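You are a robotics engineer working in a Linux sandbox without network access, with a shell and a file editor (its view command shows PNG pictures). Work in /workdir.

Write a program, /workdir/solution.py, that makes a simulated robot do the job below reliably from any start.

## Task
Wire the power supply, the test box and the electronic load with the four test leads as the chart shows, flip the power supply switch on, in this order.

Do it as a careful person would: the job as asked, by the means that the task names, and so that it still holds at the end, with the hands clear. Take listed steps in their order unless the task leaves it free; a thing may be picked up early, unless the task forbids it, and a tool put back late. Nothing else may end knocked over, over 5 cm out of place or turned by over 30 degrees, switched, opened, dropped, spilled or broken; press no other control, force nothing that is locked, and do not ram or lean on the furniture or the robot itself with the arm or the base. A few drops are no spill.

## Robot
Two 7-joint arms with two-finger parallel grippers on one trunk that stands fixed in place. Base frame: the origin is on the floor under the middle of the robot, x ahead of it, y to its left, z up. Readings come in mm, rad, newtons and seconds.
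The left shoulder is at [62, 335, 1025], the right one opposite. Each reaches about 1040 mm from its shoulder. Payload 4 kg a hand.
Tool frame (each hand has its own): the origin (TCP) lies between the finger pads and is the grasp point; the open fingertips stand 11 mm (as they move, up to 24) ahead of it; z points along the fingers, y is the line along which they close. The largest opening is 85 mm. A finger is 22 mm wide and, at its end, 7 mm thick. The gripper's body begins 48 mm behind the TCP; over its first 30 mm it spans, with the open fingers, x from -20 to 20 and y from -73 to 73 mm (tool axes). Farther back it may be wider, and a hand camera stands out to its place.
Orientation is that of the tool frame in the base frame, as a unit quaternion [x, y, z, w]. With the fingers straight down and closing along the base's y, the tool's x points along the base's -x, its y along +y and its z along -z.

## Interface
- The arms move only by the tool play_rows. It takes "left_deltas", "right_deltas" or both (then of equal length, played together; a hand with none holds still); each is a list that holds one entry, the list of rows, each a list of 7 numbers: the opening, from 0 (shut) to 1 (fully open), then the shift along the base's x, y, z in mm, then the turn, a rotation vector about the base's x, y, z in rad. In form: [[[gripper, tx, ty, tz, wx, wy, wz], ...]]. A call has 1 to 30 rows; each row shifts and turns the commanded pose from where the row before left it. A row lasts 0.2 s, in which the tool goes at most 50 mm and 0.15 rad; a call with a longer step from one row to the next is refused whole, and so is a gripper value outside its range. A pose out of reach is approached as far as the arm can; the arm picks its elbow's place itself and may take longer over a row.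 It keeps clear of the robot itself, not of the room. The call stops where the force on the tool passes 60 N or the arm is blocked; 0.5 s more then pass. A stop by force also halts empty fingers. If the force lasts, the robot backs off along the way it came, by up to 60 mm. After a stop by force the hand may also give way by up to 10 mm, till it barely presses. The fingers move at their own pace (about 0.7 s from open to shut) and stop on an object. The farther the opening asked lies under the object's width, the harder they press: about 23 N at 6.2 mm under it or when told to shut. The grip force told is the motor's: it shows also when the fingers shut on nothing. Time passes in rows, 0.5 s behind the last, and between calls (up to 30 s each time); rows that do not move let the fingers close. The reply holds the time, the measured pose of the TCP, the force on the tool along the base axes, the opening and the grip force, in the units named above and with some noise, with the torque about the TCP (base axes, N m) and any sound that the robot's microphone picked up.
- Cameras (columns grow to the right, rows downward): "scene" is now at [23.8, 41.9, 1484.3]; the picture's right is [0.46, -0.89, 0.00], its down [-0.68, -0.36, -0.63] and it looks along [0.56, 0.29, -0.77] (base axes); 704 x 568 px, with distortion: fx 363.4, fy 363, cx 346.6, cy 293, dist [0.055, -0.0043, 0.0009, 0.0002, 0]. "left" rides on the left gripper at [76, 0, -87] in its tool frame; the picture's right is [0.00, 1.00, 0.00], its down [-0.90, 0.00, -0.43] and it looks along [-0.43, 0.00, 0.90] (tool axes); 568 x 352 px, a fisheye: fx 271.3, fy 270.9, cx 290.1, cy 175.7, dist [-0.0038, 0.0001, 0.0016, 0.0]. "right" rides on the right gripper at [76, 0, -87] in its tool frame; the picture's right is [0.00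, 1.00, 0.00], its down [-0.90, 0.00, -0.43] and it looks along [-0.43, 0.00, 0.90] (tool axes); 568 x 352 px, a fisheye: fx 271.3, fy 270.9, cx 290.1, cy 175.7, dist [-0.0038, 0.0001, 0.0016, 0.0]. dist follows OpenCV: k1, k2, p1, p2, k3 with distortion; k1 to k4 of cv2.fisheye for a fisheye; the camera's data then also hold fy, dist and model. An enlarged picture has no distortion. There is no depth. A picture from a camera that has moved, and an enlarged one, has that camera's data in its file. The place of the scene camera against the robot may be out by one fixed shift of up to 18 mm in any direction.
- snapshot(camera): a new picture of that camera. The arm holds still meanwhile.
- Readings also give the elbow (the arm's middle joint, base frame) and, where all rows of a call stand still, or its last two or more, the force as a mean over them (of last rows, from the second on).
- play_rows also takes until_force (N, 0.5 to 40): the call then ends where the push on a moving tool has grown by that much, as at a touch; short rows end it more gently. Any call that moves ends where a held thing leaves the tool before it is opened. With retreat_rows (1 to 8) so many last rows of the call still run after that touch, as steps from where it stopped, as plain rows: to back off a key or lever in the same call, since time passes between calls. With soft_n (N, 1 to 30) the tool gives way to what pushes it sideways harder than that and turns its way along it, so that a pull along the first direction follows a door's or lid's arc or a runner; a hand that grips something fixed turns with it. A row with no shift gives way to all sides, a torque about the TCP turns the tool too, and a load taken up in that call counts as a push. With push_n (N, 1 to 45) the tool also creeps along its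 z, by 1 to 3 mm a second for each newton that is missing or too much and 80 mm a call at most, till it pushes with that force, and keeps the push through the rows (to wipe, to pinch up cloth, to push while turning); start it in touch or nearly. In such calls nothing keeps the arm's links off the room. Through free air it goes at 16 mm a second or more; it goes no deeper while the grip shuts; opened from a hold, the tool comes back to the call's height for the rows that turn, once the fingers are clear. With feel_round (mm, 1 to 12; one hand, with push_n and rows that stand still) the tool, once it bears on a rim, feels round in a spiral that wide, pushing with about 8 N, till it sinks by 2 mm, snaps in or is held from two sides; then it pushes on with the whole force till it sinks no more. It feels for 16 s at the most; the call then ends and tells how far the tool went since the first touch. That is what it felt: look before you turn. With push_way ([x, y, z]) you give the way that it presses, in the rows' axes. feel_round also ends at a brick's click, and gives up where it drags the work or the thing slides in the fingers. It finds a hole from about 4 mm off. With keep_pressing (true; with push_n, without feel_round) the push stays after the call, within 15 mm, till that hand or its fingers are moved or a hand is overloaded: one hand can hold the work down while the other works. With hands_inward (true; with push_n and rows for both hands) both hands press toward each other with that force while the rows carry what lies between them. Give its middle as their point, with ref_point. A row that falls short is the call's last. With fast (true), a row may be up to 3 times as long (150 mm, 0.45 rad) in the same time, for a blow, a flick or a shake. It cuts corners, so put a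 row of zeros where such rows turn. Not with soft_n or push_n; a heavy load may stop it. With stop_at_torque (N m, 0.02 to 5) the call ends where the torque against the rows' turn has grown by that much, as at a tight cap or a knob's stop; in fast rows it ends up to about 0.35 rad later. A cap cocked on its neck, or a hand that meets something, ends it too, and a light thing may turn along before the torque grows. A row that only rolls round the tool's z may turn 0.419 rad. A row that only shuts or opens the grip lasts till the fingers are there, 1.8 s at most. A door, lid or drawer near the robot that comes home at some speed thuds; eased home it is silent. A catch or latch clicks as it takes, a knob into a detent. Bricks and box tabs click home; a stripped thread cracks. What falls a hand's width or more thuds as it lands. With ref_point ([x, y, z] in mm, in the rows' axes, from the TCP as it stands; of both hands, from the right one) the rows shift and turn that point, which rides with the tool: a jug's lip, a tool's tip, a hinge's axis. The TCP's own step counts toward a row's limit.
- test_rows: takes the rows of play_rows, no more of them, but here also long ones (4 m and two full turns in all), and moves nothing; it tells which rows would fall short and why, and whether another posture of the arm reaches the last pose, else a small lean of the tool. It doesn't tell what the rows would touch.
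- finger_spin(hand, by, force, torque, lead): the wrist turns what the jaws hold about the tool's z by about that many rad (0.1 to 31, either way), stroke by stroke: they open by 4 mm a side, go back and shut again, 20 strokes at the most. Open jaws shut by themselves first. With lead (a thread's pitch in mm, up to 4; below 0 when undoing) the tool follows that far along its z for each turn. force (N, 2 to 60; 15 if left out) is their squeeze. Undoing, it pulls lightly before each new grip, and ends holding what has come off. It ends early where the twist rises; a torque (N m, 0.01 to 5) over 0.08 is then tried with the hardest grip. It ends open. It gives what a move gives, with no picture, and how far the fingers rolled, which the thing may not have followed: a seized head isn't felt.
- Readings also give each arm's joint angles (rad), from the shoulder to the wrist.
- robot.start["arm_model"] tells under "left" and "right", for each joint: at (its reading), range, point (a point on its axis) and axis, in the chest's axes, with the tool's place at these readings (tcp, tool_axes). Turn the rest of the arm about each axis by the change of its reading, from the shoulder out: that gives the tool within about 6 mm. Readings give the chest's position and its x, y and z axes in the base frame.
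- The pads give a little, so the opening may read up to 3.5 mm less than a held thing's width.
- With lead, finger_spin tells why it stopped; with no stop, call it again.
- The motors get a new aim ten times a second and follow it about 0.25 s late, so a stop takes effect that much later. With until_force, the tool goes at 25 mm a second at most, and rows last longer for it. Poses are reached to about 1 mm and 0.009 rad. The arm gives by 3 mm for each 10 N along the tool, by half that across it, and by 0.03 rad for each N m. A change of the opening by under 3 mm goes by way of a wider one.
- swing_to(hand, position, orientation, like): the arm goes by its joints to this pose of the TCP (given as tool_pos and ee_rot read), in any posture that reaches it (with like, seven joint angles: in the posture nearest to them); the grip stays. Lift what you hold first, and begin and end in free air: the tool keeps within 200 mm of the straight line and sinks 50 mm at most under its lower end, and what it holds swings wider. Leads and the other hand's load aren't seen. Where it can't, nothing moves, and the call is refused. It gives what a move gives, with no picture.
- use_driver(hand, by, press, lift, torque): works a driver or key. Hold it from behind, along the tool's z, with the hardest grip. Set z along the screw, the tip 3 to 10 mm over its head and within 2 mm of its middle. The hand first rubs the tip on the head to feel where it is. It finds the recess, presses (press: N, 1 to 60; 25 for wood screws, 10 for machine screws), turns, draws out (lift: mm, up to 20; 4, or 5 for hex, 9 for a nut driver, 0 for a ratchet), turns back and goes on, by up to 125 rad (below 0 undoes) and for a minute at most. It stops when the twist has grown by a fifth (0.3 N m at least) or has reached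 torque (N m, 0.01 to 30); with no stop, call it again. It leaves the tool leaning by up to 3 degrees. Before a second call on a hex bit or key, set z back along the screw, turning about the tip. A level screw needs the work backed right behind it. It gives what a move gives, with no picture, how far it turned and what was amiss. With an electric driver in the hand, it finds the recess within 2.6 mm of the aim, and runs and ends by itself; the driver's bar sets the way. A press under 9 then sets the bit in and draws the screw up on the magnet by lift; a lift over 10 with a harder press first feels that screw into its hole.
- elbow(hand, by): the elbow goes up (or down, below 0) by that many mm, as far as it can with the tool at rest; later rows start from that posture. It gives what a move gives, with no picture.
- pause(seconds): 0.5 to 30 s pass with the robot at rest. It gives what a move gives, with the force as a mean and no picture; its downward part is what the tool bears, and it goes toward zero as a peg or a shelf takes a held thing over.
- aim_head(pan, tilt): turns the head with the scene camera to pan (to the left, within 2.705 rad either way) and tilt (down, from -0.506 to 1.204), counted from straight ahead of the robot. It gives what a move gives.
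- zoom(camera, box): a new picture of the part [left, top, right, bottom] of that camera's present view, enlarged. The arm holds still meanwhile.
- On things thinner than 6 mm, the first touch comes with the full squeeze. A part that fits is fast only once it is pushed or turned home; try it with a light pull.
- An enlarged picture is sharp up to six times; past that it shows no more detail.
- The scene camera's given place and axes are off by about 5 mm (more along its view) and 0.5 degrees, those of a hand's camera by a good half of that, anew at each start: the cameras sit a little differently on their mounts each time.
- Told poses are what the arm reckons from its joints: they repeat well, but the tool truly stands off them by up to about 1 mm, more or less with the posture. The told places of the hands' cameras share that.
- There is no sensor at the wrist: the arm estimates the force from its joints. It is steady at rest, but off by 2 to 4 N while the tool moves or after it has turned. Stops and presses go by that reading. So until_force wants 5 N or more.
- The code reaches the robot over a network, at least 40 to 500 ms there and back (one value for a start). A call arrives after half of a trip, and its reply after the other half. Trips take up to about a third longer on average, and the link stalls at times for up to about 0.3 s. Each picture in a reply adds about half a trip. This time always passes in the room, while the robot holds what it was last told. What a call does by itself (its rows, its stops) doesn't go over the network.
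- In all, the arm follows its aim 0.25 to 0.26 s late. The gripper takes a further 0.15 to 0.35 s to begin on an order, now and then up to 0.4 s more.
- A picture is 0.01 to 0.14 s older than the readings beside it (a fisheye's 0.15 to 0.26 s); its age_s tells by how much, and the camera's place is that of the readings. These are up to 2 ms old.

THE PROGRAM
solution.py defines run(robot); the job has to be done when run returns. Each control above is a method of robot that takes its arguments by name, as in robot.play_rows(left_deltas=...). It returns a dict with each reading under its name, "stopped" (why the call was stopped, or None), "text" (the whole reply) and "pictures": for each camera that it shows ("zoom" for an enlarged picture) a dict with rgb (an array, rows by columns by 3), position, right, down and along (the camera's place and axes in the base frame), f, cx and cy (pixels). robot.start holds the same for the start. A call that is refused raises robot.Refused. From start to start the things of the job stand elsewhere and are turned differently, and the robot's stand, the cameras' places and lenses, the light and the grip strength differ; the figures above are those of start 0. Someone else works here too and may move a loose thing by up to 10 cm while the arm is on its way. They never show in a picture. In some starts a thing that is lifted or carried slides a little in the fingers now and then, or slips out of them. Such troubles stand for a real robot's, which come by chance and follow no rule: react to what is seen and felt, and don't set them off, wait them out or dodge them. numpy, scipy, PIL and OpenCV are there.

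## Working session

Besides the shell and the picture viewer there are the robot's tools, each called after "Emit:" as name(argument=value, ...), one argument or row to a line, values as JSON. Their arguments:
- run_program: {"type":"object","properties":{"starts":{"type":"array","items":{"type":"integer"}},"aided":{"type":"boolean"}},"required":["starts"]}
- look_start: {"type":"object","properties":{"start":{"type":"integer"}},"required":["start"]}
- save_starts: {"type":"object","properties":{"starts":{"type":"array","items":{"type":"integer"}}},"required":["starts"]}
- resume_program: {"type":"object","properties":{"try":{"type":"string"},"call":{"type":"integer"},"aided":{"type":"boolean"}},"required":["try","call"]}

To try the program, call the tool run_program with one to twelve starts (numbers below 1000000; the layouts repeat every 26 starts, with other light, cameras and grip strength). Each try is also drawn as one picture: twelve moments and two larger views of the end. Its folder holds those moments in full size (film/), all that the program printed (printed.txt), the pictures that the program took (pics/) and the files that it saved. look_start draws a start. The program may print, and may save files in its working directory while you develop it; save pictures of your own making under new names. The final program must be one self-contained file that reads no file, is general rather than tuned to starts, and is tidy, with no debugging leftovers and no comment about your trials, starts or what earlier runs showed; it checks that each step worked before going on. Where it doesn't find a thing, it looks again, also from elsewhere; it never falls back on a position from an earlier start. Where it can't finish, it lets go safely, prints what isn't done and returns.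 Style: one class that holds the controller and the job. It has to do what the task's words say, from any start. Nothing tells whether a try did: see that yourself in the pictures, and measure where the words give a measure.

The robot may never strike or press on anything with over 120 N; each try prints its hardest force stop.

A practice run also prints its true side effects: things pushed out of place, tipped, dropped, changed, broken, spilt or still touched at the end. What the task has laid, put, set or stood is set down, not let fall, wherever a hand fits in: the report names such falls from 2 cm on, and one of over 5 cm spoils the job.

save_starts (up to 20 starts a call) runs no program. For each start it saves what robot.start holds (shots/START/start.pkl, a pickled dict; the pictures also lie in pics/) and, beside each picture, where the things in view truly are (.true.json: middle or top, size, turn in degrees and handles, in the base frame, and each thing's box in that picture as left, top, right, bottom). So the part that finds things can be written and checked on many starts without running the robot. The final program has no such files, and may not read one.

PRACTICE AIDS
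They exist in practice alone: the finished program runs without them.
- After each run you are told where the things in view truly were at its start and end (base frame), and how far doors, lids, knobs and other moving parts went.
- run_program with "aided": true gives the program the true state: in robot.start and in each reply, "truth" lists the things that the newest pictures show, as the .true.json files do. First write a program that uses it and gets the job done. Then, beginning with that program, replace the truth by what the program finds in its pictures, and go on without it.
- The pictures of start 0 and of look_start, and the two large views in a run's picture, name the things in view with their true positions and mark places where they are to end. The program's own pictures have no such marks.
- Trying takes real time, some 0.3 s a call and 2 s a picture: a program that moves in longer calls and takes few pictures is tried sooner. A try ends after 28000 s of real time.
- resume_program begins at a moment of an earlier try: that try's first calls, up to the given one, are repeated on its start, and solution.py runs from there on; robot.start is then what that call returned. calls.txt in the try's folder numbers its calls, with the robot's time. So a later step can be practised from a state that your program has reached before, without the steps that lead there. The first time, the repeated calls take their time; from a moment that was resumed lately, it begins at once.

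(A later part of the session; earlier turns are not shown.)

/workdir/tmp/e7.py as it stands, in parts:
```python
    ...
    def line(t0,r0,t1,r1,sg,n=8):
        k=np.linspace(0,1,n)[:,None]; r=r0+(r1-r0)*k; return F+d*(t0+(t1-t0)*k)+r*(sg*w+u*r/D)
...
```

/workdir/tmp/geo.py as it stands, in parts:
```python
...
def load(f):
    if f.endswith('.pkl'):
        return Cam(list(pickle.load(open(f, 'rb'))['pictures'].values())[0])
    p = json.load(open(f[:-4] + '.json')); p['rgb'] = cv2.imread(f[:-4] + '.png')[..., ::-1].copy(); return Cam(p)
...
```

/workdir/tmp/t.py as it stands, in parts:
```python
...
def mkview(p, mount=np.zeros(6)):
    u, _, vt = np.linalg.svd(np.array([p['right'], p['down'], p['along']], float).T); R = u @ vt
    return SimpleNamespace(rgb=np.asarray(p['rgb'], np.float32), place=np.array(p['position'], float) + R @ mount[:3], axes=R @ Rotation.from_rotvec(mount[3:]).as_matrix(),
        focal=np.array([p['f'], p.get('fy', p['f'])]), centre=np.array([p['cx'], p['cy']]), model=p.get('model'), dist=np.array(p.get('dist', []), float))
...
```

```bash
cd /workdir && cat src/p1_plug.py && cat tmp/t.py && cat tmp/base.py && cat tmp/kin.py && cat solution.py | tail -120 && ls runs tmp
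```

```text
def ground_map(view, centre, yaw, half, step):
    """A view redrawn as seen from straight above, at the height of centre; rows run ahead, columns to the left."""
    ahead, left = np.meshgrid(*(np.arange(-h, h + step / 2, step) for h in half), indexing="ij")
    points = centre + np.stack([ahead, left, 0 * ahead], -1) @ level_axes(yaw).T
    return points, project(view, points)


def colour_masks(image, usable):
    """How much each place of a ground map looks like each lead, from 0 to 1, judged against the mat."""
    mat = np.median(image[usable], 0)
    red, green, blue = np.moveaxis(np.log((np.nan_to_num(image) + 6) / (mat + 6)), -1, 0)
    shade = np.where(usable, green, 0.0).astype(np.float32)
    shade -= cv2.morphologyEx(cv2.GaussianBlur(shade, (0, 0), 1.5), cv2.MORPH_CLOSE, disc(25))

    def ramp(value, low, high):
        return np.clip((value - low) / (high - low), 0, 1)

    masks = {"red": ramp(red - green, 0.65, 1.0), "blue": ramp(blue - green, 0.25, 0.5),
             "yellow": ramp(green - blue, 0.3, 0.7)}
    coloured = np.maximum.reduce(list(masks.values()))
    masks["black"] = np.minimum(ramp(red - green - 0.4 * shade, 0.2, 0.4), ramp(-shade, 0.1, 0.3)) * (1 - coloured)
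    return {colour: (mask * usable).astype(np.float32) for colour, mask in masks.items()}


def patch(back, front, inner, outer):
    """Points (along, across) that fill a strip on both sides of a plug's axis."""
    along, across = np.meshgrid(np.linspace(back, front, 10), np.linspace(inner, outer, 4))
    return np.c_[np.tile(along.ravel(), 2), np.r_[across.ravel(), -across.ravel()]]


def find_plugs(masks, colour):
    """Plugs of a colour on a ground map of 1 mm a pixel, as (score, row, column, turn), the best first."""
    own = masks[colour]
    hidden = np.maximum.reduce([m for c, m in masks.items() if c != colour])
    soft = cv2.GaussianBlur(np.dstack([own, hidden]), (0, 0), 0.8)
    parts = [(patch(-BARREL + 1, -1, 0.7, 5.3), 0.8), (patch(-BARREL - BOOT - 8, -BARREL - 2, 0.2, 1.4), 0.2),
             (patch(-BARREL - 3, 2, 7.7, 10), -0.4), (patch(2.5, 9, 0.5, 5), -0.3),
             (patch(-BARREL - BOOT, -BARREL - 3, 5, 7), -0.2)]
    shape = np.vstack([p for p, _ in parts]) + [BARREL / 2, 0]
    weights = np.concatenate([np.full(len(p), w / len(p)) for p, w in parts])

    def rate(poses):
        cos, sin = np.cos(poses[:, 2:]), np.sin(poses[:, 2:])
        rows = poses[:, :1] + shape[:, 0] * cos - shape[:, 1] * sin
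        columns = poses[:, 1:2] + shape[:, 0] * sin + shape[:, 1] * cos
        seen = np.nan_to_num(pick(soft, np.stack([columns, rows], -1)))
        return seen[..., 0] @ weights + 0.6 * seen[..., 1] @ np.maximum(weights, 0)

    thick = cv2.GaussianBlur(own, (0, 0), 5)
    found = []
    for _ in range(14):
        row, column = np.unravel_index(thick.argmax(), thick.shape)
        if thick[row, column] < 0.42:
            break
        cv2.circle(thick, (int(column), int(row)), 14, 0, -1)
        poses = np.array(list(itertools.product(row + np.arange(-9, 10, 3), column + np.arange(-9, 10, 3),
                                                np.arange(-np.pi, np.pi, np.pi / 18))))
        best = poses[rate(poses).argmax()]
        for size in (1.5, 0.7, 0.3):
            poses = best + np.array(list(itertools.product(range(-2, 3), repeat=3))) * size * [1, 1, 0.04]
            scores = rate(poses)
            best = poses[scores.argmax()]
        found.append((scores.max(), *best))
    plugs = []
    for score, row, column, turn in sorted(found, reverse=True):
        if score > 0.62 and all(np.hypot(row - r, column - c) > 12.5 for _, r, c, _ in plugs):
            plugs.append((score, row, column, turn))
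    return [(s, r + BARREL / 2 * np.cos(t), c + BARREL / 2 * np.sin(t), t) for s, r, c, t in plugs]


def plug_edges(view, front, way):
    """Pixels, normals and curve numbers of the edges that a camera behind and above a held plug sees."""
    toward = view.place - front
    toward = unit(toward - way * (toward @ way))
    side = np.cross(way, toward)

    def arc(at, radius, start, end, count):
        a = np.radians(np.linspace(start, end, count))[:, None]
        return front + way * at + radius * (np.cos(a) * toward + np.sin(a) * side)

    tip = front + way * (PIN - 1.5)
    beyond = unit(np.cross(side, view.place - tip))
    beyond *= np.sign(beyond @ way)
    a, k = np.radians(np.linspace(-45, 45, 12))[:, None], np.linspace(0.2, 0.9, 8)[:, None]
    curves = [tip + 1.55 * (np.cos(a) * beyond + np.sin(a) * side), arc(0, PLUG_RADIUS, 22, 62, 10),
              arc(0, PLUG_RADIUS, -22, -62, 10), arc(1 - BARREL, PLUG_RADIUS, -65, 65, 12),
              arc(-BARREL, PLUG_RADIUS - 0.95, -65, 65, 12), arc(-BARREL, 3.95, -65, 65, 12),
              arc(-BARREL - BOOT, 2.76, -65, 65, 10)]
    for sign in (1, -1):
        curves += [arc(1 - BARREL, PLUG_RADIUS, 92 * sign, 128 * sign, 8),
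                   front - way * (BARREL + BOOT * k) + sign * side * (3.95 - 1.19 * k)]
    pixels = [project(view, c) for c in curves]
    tangents = unit(np.vstack([np.gradient(p, axis=0) for p in pixels]))
    number = np.concatenate([np.full(len(c), i) for i, c in enumerate(curves)])
    return np.vstack(pixels), np.c_[-tangents[:, 1], tangents[:, 0]], number


def fit_held_plug(view, front, axes):
    """Where a plug truly is that should be at front and point along the first of axes: (front, way, quality)."""
    image = np.log(cv2.GaussianBlur(view.rgb, (0, 0), 1.2) + 25)
    grip = front - axes[:, 0] * 18

    def pose(x):
        way = axes @ Rotation.from_euler("zy", [x[3], -x[4]]).apply([1.0, 0, 0])
        return grip + axes @ x[:3] + way * 18, way

    def strength(pixels, normals):
        step = np.linalg.norm(pick(image, pixels + 1.5 * normals) - pick(image, pixels - 1.5 * normals), axis=-1)
        return np.nan_to_num(step / (step + 0.12))

    def slide(x, shifts):
        pixels, normals, _ = plug_edges(view, *pose(x))
        scores = strength(pixels + shifts[:, None], normals).mean(1)
        at = grip + axes @ x[:3]
        moved = on_plane(view, project(view, at) + shifts[scores.argmax()], at, view.axes[:, 2])
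        return scores.max(), np.r_[(moved - grip) @ axes, x[3:]]

    def settle(x):
        for reach in (5, 3, 2):
            pixels, normals, _ = plug_edges(view, *pose(x))
            offsets = np.arange(-reach, reach + 0.1, 0.25)
            found = strength(pixels + offsets[:, None, None] * normals, normals)
            best = (found * np.exp(-0.15 * (offsets[:, None] / reach) ** 2)).argmax(0)
            targets, weights = pixels + offsets[best][:, None] * normals, found.max(0)
            x = least_squares(lambda x: np.r_[((plug_edges(view, *pose(x))[0] - targets) * normals).sum(1) * weights,
                                              x / [10, 10, 10, 0.05, 1]],
                              x, loss="soft_l1", f_scale=0.4, x_scale=[1, 1, 1, 0.03, 0.03], max_nfev=8).x
        pixels, normals, _ = plug_edges(view, *pose(x))
        return strength(pixels, normals).mean(), x

    def shifts(wide, high):
        return np.array(list(itertools.product(np.arange(-wide, wide + 1, 2.0), np.arange(-high, high + 1, 2.0))))

    scale = view.focal[0] / np.linalg.norm(grip - view.place)
    centred = slide(np.zeros(5), shifts(2.5 * scale, 5 * scale))[1] * [0, 1, 0, 0, 0]
    sight = unit(grip - view.place) @ axes
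    starts = [slide(centred + np.r_[sight * depth, 0, pitch], shifts(2, 9 * scale))
              for depth in (-8, -4, 0, 4, 8) for pitch in np.radians(np.arange(-21, 28, 3))]
    quality, x = max((settle(x) for _, x in sorted(starts, key=lambda s: -s[0])[:4]), key=lambda s: s[0])
    return (*pose(x), quality)

import sys, glob, json, pickle, time, os
import numpy as np, cv2
from types import SimpleNamespace
np.set_printoptions(precision=2, suppress=True, linewidth=170)
src = ''.join(open(f).read() for f in sorted(glob.glob('/workdir/src/p*.py')))
exec(compile(src, 'core', 'exec'))
def mkview(p, mount=np.zeros(6)):
    u, _, vt = np.linalg.svd(np.array([p['right'], p['down'], p['along']], float).T); R = u @ vt
    return SimpleNamespace(rgb=np.asarray(p['rgb'], np.float32), place=np.array(p['position'], float) + R @ mount[:3], axes=R @ Rotation.from_rotvec(mount[3:]).as_matrix(),
        focal=np.array([p['f'], p.get('fy', p['f'])]), centre=np.array([p['cx'], p['cy']]), model=p.get('model'), dist=np.array(p.get('dist', []), float))
def ld(f, mount=np.zeros(6)):
    if f.endswith('.pkl'): return mkview(list(pickle.load(open(f, 'rb'))['pictures'].values())[0], mount)
    p = json.load(open(f[:-4] + '.json')); p['rgb'] = cv2.imread(f[:-4] + '.png')[..., ::-1].copy(); return mkview(p, mount)
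def save(f, rgb): cv2.imwrite(f, np.ascontiguousarray(np.nan_to_num(rgb)[..., ::-1]).clip(0, 255).astype(np.uint8))
def grid(ims, cols):
    h = max(i.shape[0] for i in ims); w = max(i.shape[1] for i in ims)
    ims = [cv2.copyMakeBorder(np.nan_to_num(i).astype(np.float32), 0, h - i.shape[0], 0, w - i.shape[1], 0) for i in ims]
    while len(ims) % cols: ims.append(np.zeros_like(ims[0]))
    return np.vstack([np.hstack(ims[i:i + cols]) for i in range(0, len(ims), cols)])
import numpy as np, cv2, pickle, os
from scipy.spatial.transform import Rotation as Rot

def tool_R(yaw, tilt):
    return (Rot.from_euler('z', yaw) * Rot.from_euler('y', -tilt)).as_matrix() @ np.diag([-1., 1, -1])

class B:
    def __init__(s, robot):
        s.r = robot; s.last = robot.start; s.grip = {'left': 1., 'right': 1.}; s.n = 0
        s.cmd = {h: s.pose(h) for h in ('left', 'right')}
    def pose(s, h):
        return np.array(s.last[h + '_tool_pos'], float), Rot.from_quat(s.last[h + '_ee_rot']).as_matrix()
    def move(s, h, p, R=None, g=None, step=40, **kw):
        p0, R0 = s.cmd[h]
        R = R0 if R is None else R
        if g is not None: s.grip[h] = g
        d = np.array(p, float) - p0; w = Rot.from_matrix(R @ R0.T).as_rotvec()
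        n = int(max(1, np.ceil(np.linalg.norm(d) / step), np.ceil(np.linalg.norm(w) / .12)))
        rows = [[s.grip[h], *(d / n), *(w / n)]] * n
        s.last = s.r.play_rows(**{h + '_deltas': [[[float(x) for x in r] for r in rows]]}, **kw)
        s.cmd[h] = (np.array(p, float), R) if not s.last['stopped'] else s.pose(h)
        print('move', h, np.round(p, 1), '->', s.last[h + '_tool_pos'], s.last['stopped'], list(s.last['pictures']), s.last[h+'_force'], s.last[h+'_grip_width'])
        return s.last
    def keep(s, name, rep):
        pickle.dump(rep, open(name + '.pkl', 'wb'))
        return rep
import numpy as np, pickle
from scipy.spatial.transform import Rotation as Rot
from scipy.optimize import least_squares
def tool_R(yaw, tilt):
    return (Rot.from_euler('z', yaw) * Rot.from_euler('y', -tilt)).as_matrix() @ np.diag([-1., 1, -1])
class Arm:
    def __init__(s, start, h):
        m = start['arm_model'][h]; s.m = {k: np.array(v, float) for k, v in m.items()}; s.o = np.array(start['chest position'])
    def fk(s, q):
        m = s.m; R = np.eye(3); t = np.zeros(3); pts = []
        for i in range(7):
            pts.append(R @ m['point'][i] + t + s.o)
            Ri = Rot.from_rotvec(m['axis'][i] * (q[i] - m['at'][i])).as_matrix()
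            t = t + R @ (m['point'][i] - Ri @ m['point'][i]); R = R @ Ri
        return R @ m['tcp'] + t + s.o, R @ m['tool_axes'].T, np.array(pts)
    def ik(s, p, R, q0, swivel):
        def f(q):
            a, B, pts = s.fk(q); sh, el, wr = pts[1], pts[3], pts[5]
            u = (wr - sh) / np.linalg.norm(wr - sh); side = np.cross([0, 0, 1], u); side /= np.linalg.norm(side); up = np.cross(u, side)
            sw = np.arctan2((el - sh) @ side, (el - sh) @ up)
            return np.r_[a - p, 300 * Rot.from_matrix(B @ R.T).as_rotvec(), 100 * (sw - swivel)]
        r = least_squares(f, q0); return r.x, r.cost
if __name__ == '__main__':
    st = pickle.load(open('shots/3/start.pkl', 'rb'))
    np.set_printoptions(precision=2, suppress=True, linewidth=150)
    for h, sg in (('left', 1), ('right', -1)):
        a = Arm(st, h); q0 = a.m['at']
        for p in [(500, 200), (650, 250), (650, 50), (720, -50)]:
            for sw in (0, 30, 50):
                out = []
                for yaw in (-40, 0, 40):
                    q, c = a.ik(np.array([p[0], sg * p[1], 780]), tool_R(np.radians(yaw), np.radians(20)), q0, sg * np.radians(sw))
                    q = (q + np.pi) % (2 * np.pi) - np.pi
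                    out.append(str(q if yaw == 0 else q[4:]) + ('!' if c > 1 else ''))
                print(h, p, sw, *out)
import numpy as np, cv2, pickle, os
from scipy.spatial.transform import Rotation as Rot

def tool_R(yaw, tilt):
    return (Rot.from_euler('z', yaw) * Rot.from_euler('y', -tilt)).as_matrix() @ np.diag([-1., 1, -1])

class B:
    def __init__(s, robot):
        s.r = robot; s.last = robot.start; s.grip = {'left': 1., 'right': 1.}; s.n = 0
        s.cmd = {h: s.pose(h) for h in ('left', 'right')}
    def pose(s, h):
        return np.array(s.last[h + '_tool_pos'], float), Rot.from_quat(s.last[h + '_ee_rot']).as_matrix()
    def move(s, h, p, R=None, g=None, step=40, **kw):
        p0, R0 = s.cmd[h]
        R = R0 if R is None else R
        if g is not None: s.grip[h] = g
        d = np.array(p, float) - p0; w = Rot.from_matrix(R @ R0.T).as_rotvec()
        n = int(max(1, np.ceil(np.linalg.norm(d) / step), np.ceil(np.linalg.norm(w) / .12)))
        rows = [[s.grip[h], *(d / n), *(w / n)]] * n
        s.last = s.r.play_rows(**{h + '_deltas': [[[float(x) for x in r] for r in rows]]}, **kw)
        s.cmd[h] = (np.array(p, float), R) if not s.last['stopped'] else s.pose(h)
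        print('move', h, np.round(p, 1), '->', s.last[h + '_tool_pos'], s.last['stopped'], list(s.last['pictures']), s.last[h+'_force'], s.last[h+'_grip_width'])
        return s.last
    def keep(s, name, rep):
        pickle.dump(rep, open(name + '.pkl', 'wb'))
        return rep
from scipy.optimize import least_squares
class Arm:
    def __init__(s, start, h):
        m = start['arm_model'][h]; s.m = {k: np.array(v, float) for k, v in m.items()}; s.o = np.array(start['chest position'])
    def fk(s, q):
        m = s.m; R = np.eye(3); t = np.zeros(3); pts = []
        for i in range(7):
            pts.append(R @ m['point'][i] + t + s.o)
            Ri = Rot.from_rotvec(m['axis'][i] * (q[i] - m['at'][i])).as_matrix()
            t = t + R @ (m['point'][i] - Ri @ m['point'][i]); R = R @ Ri
        return R @ m['tcp'] + t + s.o, R @ m['tool_axes'].T, np.array(pts)
    def ik(s, p, R, q0, swivel):
        def f(q):
            a, B, pts = s.fk(q); sh, el, wr = pts[1], pts[3], pts[5]
            u = (wr - sh) / np.linalg.norm(wr - sh); side = np.cross([0, 0, 1], u); side /= np.linalg.norm(side); up = np.cross(u, side)
            sw = np.arctan2((el - sh) @ side, (el - sh) @ up)
            return np.r_[a - p, 300 * Rot.from_matrix(B @ R.T).as_rotvec(), 100 * (sw - swivel)]
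        r = least_squares(f, q0); return r.x, r.cost

def run(robot):
    b = B(robot)
    np.set_printoptions(precision=2, suppress=True, linewidth=150)
    import builtins, time; pr = builtins.print
    def mv(h, p, R, **k):
        builtins.print = lambda *a: None
        r = b.move(h, p, R, **k); builtins.print = pr
        e = np.array(r[h + '_tool_pos']) - p
        print(h, p, 'err', e, round(Rot.from_matrix(b.pose(h)[1] @ R.T).magnitude(), 3), np.array(r[h + '_joint angles']), r[h + '_elbow'], r['time'])
    for h, sg in (('left', 1), ('right', -1)):
        a = Arm(robot.start, h)
        p = np.array([400, sg * 420, 1020.]); R = tool_R(0, np.radians(20))
        q, c = a.ik(p, R, np.array([-.5, .8, -.8, 1.8, -1.8, -.8, -1.2]), sg * np.radians(35))
        print(q, c)
        b.last = robot.swing_to(hand=h, position=[float(x) for x in p], orientation=[float(x) for x in Rot.from_matrix(R).as_quat()], like=[float(x) for x in q])
        b.cmd[h] = (p, R); print([l for l in b.last['text'].split('\n') if h in l or 'time' in l or ':' not in l])
    robot.snapshot(camera='scene')
    for h, sg in (('left', 1), ('right', -1)):
        for p, yaw in [((500, 200), 0), ((500, 200), -60), ((500, 200), -110), ((500, 200), 0), ((500, 200), 60), ((500, 200), 100), ((580, 250), 0), ((580, 50), 0), ((580, -50), 0), ((580, -50), -40), ((580, -50), 40), ((400, 200), 0), ((580, 250), 0)]:
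            print(yaw, end=' ')
            mv(h, np.array([p[0], sg * p[1], 880.]), tool_R(sg * np.radians(yaw), np.radians(20)))
        robot.snapshot(camera='scene')
        if h == 'left':
            for i, (p, yaw, t) in enumerate([((570, 250, 830), 0, 30), ((600, 270, 830), -50, 30), ((600, 220, 830), 50, 30), ((600, 250, 900), 0, 5)]):
                mv(h, np.array(p), tool_R(np.radians(yaw), np.radians(t)))
                b.keep('k%d' % i, robot.zoom(camera=h, box=[160, 100, 420, 350]))
        mv(h, np.array([400, sg * 420, 1020.]), tool_R(0, np.radians(20)))
runs:
002_start1
004_start3
005_start3
006_start3
007_start3
008_start3
009_start3
010_start3

tmp:
a.png
b.png
base.py
c.png
cat.py
e1.py
e2.py
e3.py
e4.py
e5.py
e6.py
e7.py
e8.py
geo.py
kin.py
last.sh
m0.png
m1.png
m2.png
mont.py
t.py
```

```bash
cd /workdir && ls shots/3 shots/3/pics && python3 -c "
import json
d=json.load(open('shots/3/pics/000_scene.true.json'))
print(json.dumps(d)[:3500])
" ; ls runs/009_start3 runs/008_start3 runs/010_start3; head -30 runs/010_start3/calls.txt | cut -c1-200
```

```text
shots/3:
pics
start.pkl

shots/3/pics:
000_left.json
000_left.png
000_left.true.json
000_right.json
000_right.png
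000_right.true.json
000_scene.json
000_scene.png
000_scene.true.json
{"time_s": 0.0, "things": [{"name": "black test lead", "centre": [443.0, 320.0, 743.0], "corners": [[378.0, 324.0, 742.0], [506.0, 258.0, 746.0], [526.0, 317.0, 746.0], [398.0, 361.0, 742.0]], "top_z": 746.0, "box": [235, 303, 281, 347]}, {"name": "black plug", "centre": [549.0, 307.0, 746.0], "size": [13.0, 13.0, 54.0], "yaw": -114.0, "tilt": 90, "foot_top_z": [740.0, 753.0], "box": [263, 291, 274, 303]}, {"name": "black plug", "centre": [529.0, 248.0, 746.0], "size": [13.0, 13.0, 54.0], "yaw": -114.0, "tilt": 90, "foot_top_z": [740.0, 753.0], "box": [280, 298, 291, 311]}, {"name": "red test lead", "centre": [473.0, 199.0, 743.0], "corners": [[414.0, 192.0, 742.0], [538.0, 149.0, 746.0], [562.0, 207.0, 746.0], [424.0, 239.0, 742.0]], "top_z": 746.0, "box": [280, 297, 317, 341]}, {"name": "red plug", "centre": [586.0, 201.0, 746.0], "size": [13.0, 13.0, 54.0], "yaw": -104.0, "tilt": 90, "foot_top_z": [740.0, 753.0], "box": [300, 285, 308, 298]}, {"name": "red plug", "centre": [563.0, 143.0, 746.0], "size": [13.0, 13.0, 54.0], "yaw": -104.0, "tilt": 90, "foot_top_z": [740.0, 753.0], "box": [316, 291, 324, 305]}, {"name": "blue test lead", "centre": [447.0, 25.0, 743.0], "corners": [[390.0, 9.0, 742.0], [522.0, -18.0, 746.0], [528.0, 44.0, 746.0], [395.0, 58.0, 742.0]], "top_z": 746.0, "box": [339, 310, 371, 355]}, {"name": "blue plug", "centre": [552.0, 40.0, 746.0], "size": [13.0, 13.0, 54.0], "yaw": -99.0, "tilt": 90, "foot_top_z": [740.0, 753.0], "box": [350, 297, 355, 310]}, {"name": "blue plug", "centre": [546.0, -22.0, 746.0], "size": [13.0, 13.0, 54.0], "yaw": -99.0, "tilt": 90, "foot_top_z": [740.0, 753.0], "box": [370, 300, 375, 314]}, {"name": "yellow test lead", "centre": [440.0, -124.0, 743.0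], "corners": [[380.0, -148.0, 742.0], [515.0, -159.0, 746.0], [524.0, -98.0, 746.0], [382.0, -101.0, 742.0]], "top_z": 746.0, "box": [394, 315, 419, 364]}, {"name": "yellow plug", "centre": [549.0, -99.0, 746.0], "size": [13.0, 13.0, 54.0], "yaw": -93.0, "tilt": 90, "foot_top_z": [740.0, 753.0], "box": [395, 301, 400, 315]}, {"name": "yellow plug", "centre": [540.0, -160.0, 746.0], "size": [13.0, 13.0, 54.0], "yaw": -93.0, "tilt": 90, "foot_top_z": [740.0, 753.0], "box": [416, 305, 420, 319]}, {"name": "power supply switch", "centre": [640.0, 317.0, 782.0], "handles": [[637.0, 318.0, 782.0]], "moves": "turns", "axis": [0.0, 0.0, 1.0], "pivot": [642.0, 317.0, 782.0], "now": -12.0, "shut_open": [-12.0, 12.0], "box": [267, 266, 274, 271]}, {"name": "electronic load", "centre": [706.0, -130.0, 792.0], "size": [136.0, 160.0, 104.0], "yaw": -89.0, "tilt": 0, "foot_top_z": [740.0, 844.0], "box": [386, 232, 436, 289]}, {"name": "new tip", "centre": [485.0, 455.0, 783.0], "size": [11.0, 11.0, 62.0], "yaw": -90.0, "tilt": 0, "foot_top_z": [752.0, 814.0], "box": [206, 297, 216, 311]}, {"name": "burnt tip", "centre": [565.0, 455.0, 783.0], "size": [11.0, 11.0, 62.0], "yaw": -90.0, "tilt": 0, "foot_top_z": [752.0, 814.0], "box": [217, 275, 226, 290]}]}
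runs/008_start3:
a7.pkl
calls.txt
film
film.png
pics
printed.txt
solution.py

runs/009_start3:
film
film.png
pics
printed.txt
solution.py

runs/010_start3:
calls.txt
film
film.png
k0.pkl
k1.pkl
k2.pkl
k3.pkl
pics
printed.txt
solution.py
1 11.1 s swing_to
2 20.6 s swing_to
3 20.7 s snapshot
4 23.0 s play_rows
5 25.4 s play_rows
6 27.6 s play_rows
7 31.4 s play_rows
8 33.8 s play_rows
9 35.6 s play_rows
10 39.2 s play_rows
11 41.0 s play_rows
12 42.9 s play_rows
13 45.5 s play_rows
14 48.5 s play_rows
15 51.6 s play_rows
16 54.0 s play_rows
17 54.0 s snapshot
18 55.8 s play_rows
19 55.9 s zoom
20 58.2 s play_rows
21 58.3 s zoom
22 62.2 s play_rows
23 62.3 s zoom
24 65.0 s play_rows
25 65.0 s zoom
26 68.5 s play_rows
27 70.7 s play_rows
28 73.1 s play_rows
29 75.3 s play_rows
30 79.2 s play_rows
```

View /workdir/start0/pics/000_scene.png

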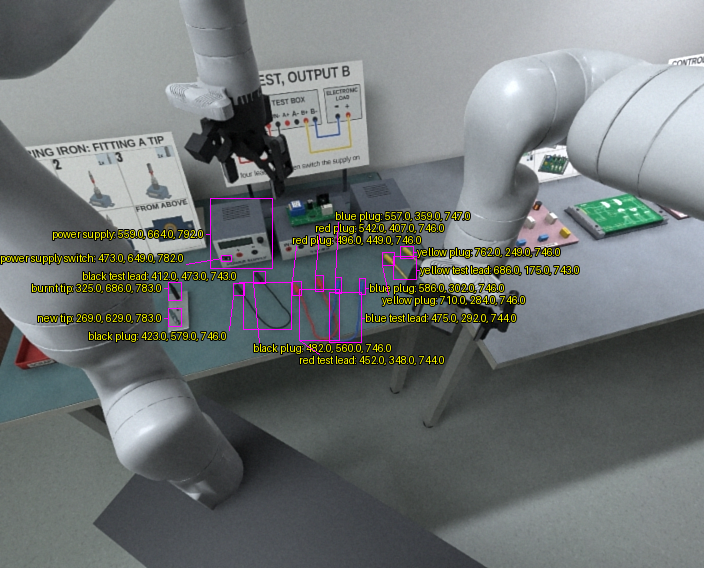

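```bash
cd /workdir && cat tmp/geo.py | head -60; cat > tmp/lay.py <<'EOF'
import json, glob, numpy as np, cv2
ims=[]
for s in range(26):
    things={}
    L=[]
    for f in glob.glob(f'shots/{s}/pics/*.true.json'):
        for t in json.load(open(f))['things']:
            k=(t['name'],tuple(t['centre']))
            things[k]=t
    im=np.full((330,400,3),200,np.uint8)
    sc=0.42
    def P(x,y):
        if s==0:
            a=-np.radians(45); x,y=np.cos(a)*x-np.sin(a)*y, np.sin(a)*x+np.cos(a)*y
        return int(200-(y-50)*sc), int(330-(x-150)*sc)
    col={'red':(0,0,220),'black':(0,0,0),'blue':(220,60,0),'yellow':(0,200,230)}
    for t in things.values():
        n=t['name']; c=col.get(n.split()[0],(90,90,90))
        if 'plug' in n:
            a=np.radians(t['yaw']+90); d=np.array([np.cos(a),np.sin(a)]); p=np.array(t['centre'][:2])
            cv2.line(im,P(*(p-17*d)),P(*(p+11*d)),c,5); cv2.line(im,P(*(p-27*d)),P(*(p+27*d)),c,1)
        elif 'corners' in t and 'lead' in n:
            cv2.polylines(im,[np.array([P(*q[:2]) for q in t['corners']])],False,c,1)
        elif 'size' in t:
            a=np.radians(t['yaw']); u=np.array([np.cos(a),np.sin(a)]); v=np.array([-u[1],u[0]]); p=np.array(t['centre'][:2]); w,h=t['size'][0]/2,t['size'][1]/2
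            cv2.polylines(im,[np.array([P(*(p+i*w*u+j*h*v)) for i,j in ((1,1),(1,-1),(-1,-1),(-1,1))])],True,c,1)
    cv2.putText(im,str(s),(5,20),0,0.7,(0,0,0),2)
    ims.append(im)
while len(ims)%4: ims.append(np.zeros_like(im))
M=np.vstack([np.hstack(ims[i:i+4]) for i in range(0,len(ims),4)])
cv2.imwrite('tmp/m0.png',M[:330*4]); cv2.imwrite('tmp/m1.png',M[330*4:])
EOF
python3 tmp/lay.py
```

```text
import numpy as np, cv2, pickle, json
class Cam:
    def __init__(s, p):
        s.rgb = p.get('rgb'); s.p = np.array(p['position'], float)
        R = np.array([p['right'], p['down'], p['along']], float).T
        u, _, vt = np.linalg.svd(R); s.R = u @ vt
        s.f = np.array([p['f'], p.get('fy', p['f'])]); s.c = np.array([p['cx'], p['cy']])
        s.model = p.get('model'); s.dist = np.array(p.get('dist', []), float)
    def project(s, P):
        P = np.asarray(P, float); q = (P - s.p) @ s.R
        x = q[..., :2] / q[..., 2:]
        if s.model == 'fisheye':
            r = np.linalg.norm(q[..., :2], axis=-1, keepdims=True) + 1e-12; t = np.arctan2(r, q[..., 2:])
            k = s.dist; x = q[..., :2] / r * t * (1 + k[0]*t**2 + k[1]*t**4 + k[2]*t**6 + k[3]*t**8)
        elif s.model == 'radial':
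            k1, k2, p1, p2, k3 = s.dist; a, b = x[..., 0], x[..., 1]; r2 = a*a + b*b; g = 1 + k1*r2 + k2*r2**2 + k3*r2**3
            x = np.stack([a*g + 2*p1*a*b + p2*(r2 + 2*a*a), b*g + p1*(r2 + 2*b*b) + 2*p2*a*b], -1)
        return x * s.f + s.c
    def ray(s, uv):
        uv = np.asarray(uv, float); sh = uv.shape[:-1]; K = np.array([[s.f[0], 0, s.c[0]], [0, s.f[1], s.c[1]], [0, 0, 1]])
        if s.model == 'fisheye': x = cv2.fisheye.undistortPoints(uv.reshape(-1, 1, 2), K, s.dist).reshape(*sh, 2)
        elif s.model == 'radial': x = cv2.undistortPoints(uv.reshape(-1, 1, 2), K, s.dist).reshape(*sh, 2)
        else: x = (uv - s.c) / s.f
        d = np.concatenate([x, np.ones((*sh, 1))], -1) @ s.R.T
        return d / np.linalg.norm(d, axis=-1, keepdims=True)
    def on_plane(s, uv, p0, n):
        d = s.ray(uv); return s.p + d * (((np.asarray(p0) - s.p) @ n) / (d @ n))[..., None]
    def rectify(s, o, ex, ey, xs, ys):
        X, Y = np.meshgrid(xs, ys); uv = s.project(np.asarray(o) + X[..., None]*ex + Y[..., None]*ey).astype(np.float32)
        return cv2.remap(s.rgb, uv[..., 0], uv[..., 1], cv2.INTER_CUBIC)
def load(f):
    if f.endswith('.pkl'):
        return Cam(list(pickle.load(open(f, 'rb'))['pictures'].values())[0])
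    p = json.load(open(f[:-4] + '.json')); p['rgb'] = cv2.imread(f[:-4] + '.png')[..., ::-1].copy(); return Cam(p)
def tri(cams, uvs):
    A = np.zeros((3, 3)); b = np.zeros(3)
    for c, uv in zip(cams, uvs):
        d = c.ray(np.array(uv, float)); M = np.eye(3) - np.outer(d, d); A += M; b += M @ c.p
    P = np.linalg.solve(A, b); return P, [np.round(c.project(P) - uv, 1) for c, uv in zip(cams, uvs)]
def save(f, rgb): cv2.imwrite(f, np.ascontiguousarray(rgb[..., ::-1]))
```

View /workdir/tmp/m0.png

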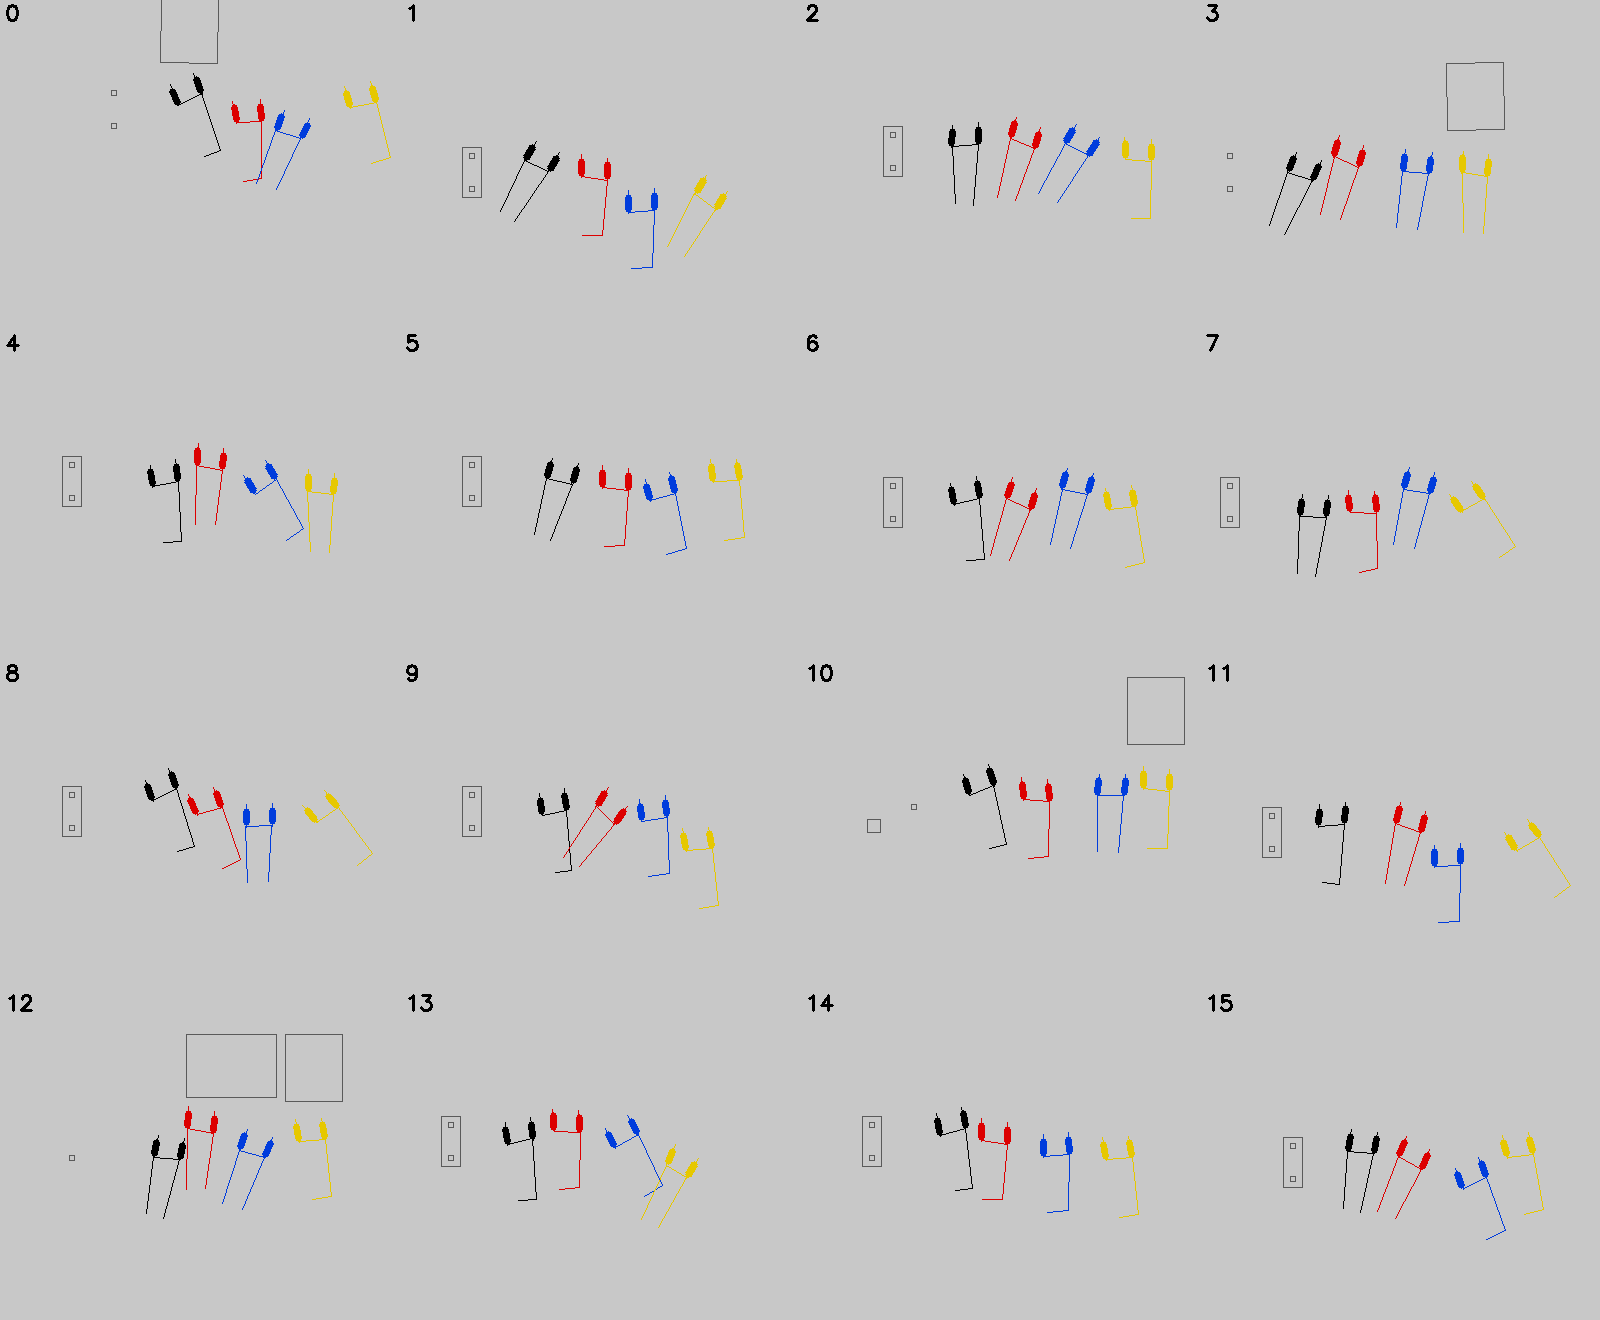

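```bash
cd /workdir && grep -n "read_chart\|find_panels\|find_plugs\|fit_held" tmp/e*.py | cut -c1-260; cat > tmp/e9.py <<'EOF'
exec(open('/workdir/tmp/t.py').read())
for s in range(0,26):
    st=pickle.load(open(f'shots/{s}/start.pkl','rb'))
    out=[]
    for h in ('left','right'):
        v=mkview(st['pictures'][h]); R=Rotation.from_quat(st[h+'_ee_rot']).as_matrix()
        out+= [(v.place-st[h+'_tool_pos'])@R, np.round(v.axes[:,2]@R,2), v.focal[0], np.array(st[h+'_tool_pos']).round()]
    if s%3==0: print(s,*out, st['head pan, tilt'], st['pictures']['left']['rgb'].shape, st['pictures']['scene']['f'], st['pictures']['scene']['rgb'].shape)
print(st.keys()); print(st['pictures']['scene'].keys()); print(st['arm_model']['left']['range'])
EOF
python3 tmp/e9.py; ls runs/00[4-7]*/
```

```text
tmp/e5.py:6:    P=find_panels(v,size); print(n,size,P,time.time()-t)
tmp/e5.py:9:v=ld(D+'z1.pkl'); print(read_chart(v,17*v.focal[0]/950), find_panels(v,17*v.focal[0]/950))
tmp/e8.py:5:    v=ld(f,ML); t=time.time(); fr,w,q=fit_held_plug(v,np.array(F,float),level_axes(np.radians(yaw)))
tmp/e8.py:12:        for s,r,cc,tn in find_plugs(m,col):
0 [ 76.53  -0.3  -85.65] [-0.43  0.    0.9 ] 271.3 [ 410.  427. 1120.] [ 75.85   0.47 -87.6 ] [-0.43 -0.    0.9 ] 271.3 [ 372.   60. 1025.] [0.483, 0.885] (352, 568, 3) 363.4 (568, 704, 3)
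3 [ 76.1    0.02 -86.  ] [-0.43 -0.    0.9 ] 271.3 [ 426.  400. 1093.] [ 76.73   0.15 -87.25] [-0.43 -0.    0.9 ] 271.3 [ 531. -119. 1016.] [0.105, 0.908] (352, 568, 3) 286.9 (568, 704, 3)
6 [ 76.44   0.19 -85.69] [-0.43 -0.    0.9 ] 271.3 [ 479.  258. 1038.] [ 76.5   -0.05 -87.2 ] [-0.43 -0.    0.9 ] 271.3 [ 514. -174. 1013.] [-0.213, 0.963] (352, 568, 3) 329.4 (568, 704, 3)
9 [ 76.   -0.1 -85.5] [-0.43 -0.    0.9 ] 271.3 [ 468.  276. 1045.] [ 76.7   0.  -87.4] [-0.43 -0.    0.9 ] 271.3 [ 448. -103. 1064.] [0.031, 0.942] (352, 568, 3) 264.8 (568, 704, 3)
12 [ 76.7   0.2 -85.6] [-0.43  0.    0.9 ] 271.3 [ 425.  174. 1081.] [ 75.93  -0.15 -87.45] [-0.43  0.    0.9 ] 271.3 [ 521. -152. 1033.] [-0.169, 0.927] (352, 568, 3) 361.2 (568, 704, 3)
15 [ 76.73   0.25 -85.55] [-0.43  0.    0.9 ] 271.3 [ 497.  222. 1040.] [ 76.1   0.2 -87.4] [-0.43  0.    0.9 ] 271.3 [ 511. -184. 1038.] [-0.005, 0.96] (352, 568, 3) 277.7 (568, 704, 3)
18 [ 76.3  -0.2 -85.9] [-0.43  0.    0.9 ] 271.3 [ 472.  269. 1019.] [ 76.4  -0.1 -87.1] [-0.43 -0.    0.9 ] 271.3 [ 448. -105. 1066.] [0.103, 1.025] (352, 568, 3) 317.6 (568, 704, 3)
21 [ 76.03  -0.15 -85.75] [-0.43  0.    0.9 ] 271.3 [ 424.  178. 1113.] [ 76.5   0.6 -87.3] [-0.43  0.    0.9 ] 271.3 [ 431. -162. 1094.] [-0.009, 0.918] (352, 568, 3) 273.7 (568, 704, 3)
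24 [ 76.53   0.48 -85.95] [-0.43  0.    0.9 ] 271.3 [ 431.  160. 1098.] [ 76.3  -0.1 -87.2] [-0.43  0.    0.9 ] 271.3 [ 498. -218. 1045.] [-0.169, 1.04] (352, 568, 3) 353.8 (568, 704, 3)
dict_keys(['stopped', 'text', 'time', 'left_tool_pos', 'left_ee_rot', 'left_force', 'left_ft_torque', 'left_grip_width', 'left_grasp_force', 'left_joint angles', 'left_elbow', 'right_tool_pos', 'right_ee_rot', 'right_force', 'right_ft_torque', 'right_grip_width', 'right_grasp_force', 'right_joint angles', 'right_elbow', 'chest position', 'chest axes', 'head pan, tilt', 'pictures', 'arm_model'])
dict_keys(['position', 'right', 'down', 'along', 'f', 'cx', 'cy', 'fy', 'dist', 'model', 'age_s', 'rgb'])
[[-3.05433, 3.05433], [-2.19911, 2.19911], [-3.05433, 3.05433], [0.03491, 2.53073], [-3.05433, 3.05433], [-2.04204, 2.04204], [-3.05433, 3.05433]]
runs/004_start3/:
calls.txt
film
film.png
l1.pkl
l1z.pkl
l2.pkl
l2z.pkl
l3.pkl
l3z.pkl
pics
printed.txt
r1.pkl
r1z.pkl
r2.pkl
r2z.pkl
r3.pkl
r3z.pkl
s1.pkl
solution.py
z1.pkl
z2.pkl
z3.pkl

runs/005_start3/:
a1.pkl
a2.pkl
a2z.pkl
a3.pkl
a3z.pkl
a4.pkl
a4z.pkl
calls.txt
film
film.png
pics
printed.txt
solution.py

runs/006_start3/:
a4.pkl
a5.pkl
a6.pkl
calls.txt
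film
film.png
pics
printed.txt
solution.py

runs/007_start3/:
a6.pkl
a7.pkl
calls.txt
film
film.png
pics
printed.txt
solution.py
```

```bash
cd /workdir && cut -c1-210 runs/008_start3/printed.txt | head -70; echo ......; cut -c1-210 runs/009_start3/printed.txt | head -40; sed -n '/^def run/,$p' runs/008_start3/solution.py | cut -c1-220
```

```text
0 0 [586.3, 160.6, 801.2] [601.4, 160.5, 801.5] [-4.3, 1.6, 0.1] []
1 0 [586.8, 160.3, 802.3] [601.7, 160.8, 801.6] [-5.2, 1.4, 1.3] []
2 0 [586.5, 162.3, 801.6] [601.8, 161.1, 801.9] [-4.9, -1.4, 1.0] []
3 0 [586.5, 163.2, 801.4] [601.8, 161.4, 801.7] [-0.4, -3.9, -0.5] []
4 0 [585.8, 164.8, 802.5] [591.9, 165.5, 802.2] [-3.6, -1.2, -0.8] []
-1 0 [585.8, 158.5, 802.6] [601.7, 160.3, 801.7] [-5.5, 2.5, 2.1] []
-2 0 [586.3, 157.8, 802.5] [592.5, 158.9, 801.7] [-0.8, 0.7, 0.7] []
-3 0 [586.6, 155.8, 803.0] [591.8, 156.2, 802.5] [-1.3, 0.1, -2.4] []
0 1 [586.5, 160.0, 804.3] [601.9, 160.5, 802.6] [-5.0, 0.6, -1.6] []
0 2 [586.5, 159.6, 804.6] [601.1, 160.8, 803.5] [-1.9, -1.0, -2.1] []
0 3 [586.5, 159.4, 806.3] [599.3, 160.3, 804.8] [0.9, 1.6, -4.4] []
0 -1 [584.4, 158.6, 802.6] [592.0, 158.6, 801.6] [-0.8, 0.4, -1.5] []
0 -2 [586.5, 159.8, 801.1] [591.7, 160.4, 801.1] [-2.0, -0.5, -0.8] []
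0 -3 [586.6, 159.7, 799.6] [592.0, 160.0, 798.8] [-2.7, 0.0, 0.7] []
0 -4 [586.2, 159.7, 799.1] [591.8, 159.9, 798.0] [-0.8, -0.4, -0.5] []
[{'name': 'red plug', 'centre': [588.0, 204.0, 747.0], 'size': [13.0, 13.0, 54.0], 'yaw': -93.0, 'tilt': 90, 'foot_top_z': [738.0, 755.0]}, {'name': 'red plug', 'centre': [598.0, 160.0, 778.0], 'size': [13.0, 1
......
Traceback (most recent call last):
  File "solution.py", line 57, in run
    q, c = a.ik(p, R, np.array([-.5, .8, -.8, 1.8, -1.8, -.8, -1.2]), sg * np.radians(35))
    ^^^^
TypeError: cannot unpack non-iterable NoneType object
def run(robot):
    b = B(robot); b.last = robot.pause(seconds=.5); b.grip['left'] = 0
    R = tool_R(0, np.radians(20)); b.cmd['left'] = (np.array([571, 160, 802.2]), R)
    import builtins
    for dy, dz in [(0, 0), (1, 0), (2, 0), (3, 0), (4, 0), (-1, 0), (-2, 0), (-3, 0), (0, 1), (0, 2), (0, 3), (0, -1), (0, -2), (0, -3), (0, -4)]:
        p = np.array([586, 160 + dy, 802.2 + dz])
        pr = builtins.print; builtins.print = lambda *a: None
        b.move('left', p, R); p0 = b.last['left_tool_pos']
        r = b.move('left', p + [18, 0, 0], R, step=2, until_force=7)
        builtins.print = pr
        print(dy, dz, p0, r['left_tool_pos'], r['left_force'], extra(r))
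        builtins.print = lambda *a: None
        b.move('left', p, R)
        builtins.print = pr
    b.keep('a7', robot.zoom(camera='left', box=[230, 140, 350, 260]))
    t = robot.zoom(camera='right', box=[290, 210, 390, 310])['truth']
    print([x for x in t if x['name'] in ('red plug', 'test box')])
```

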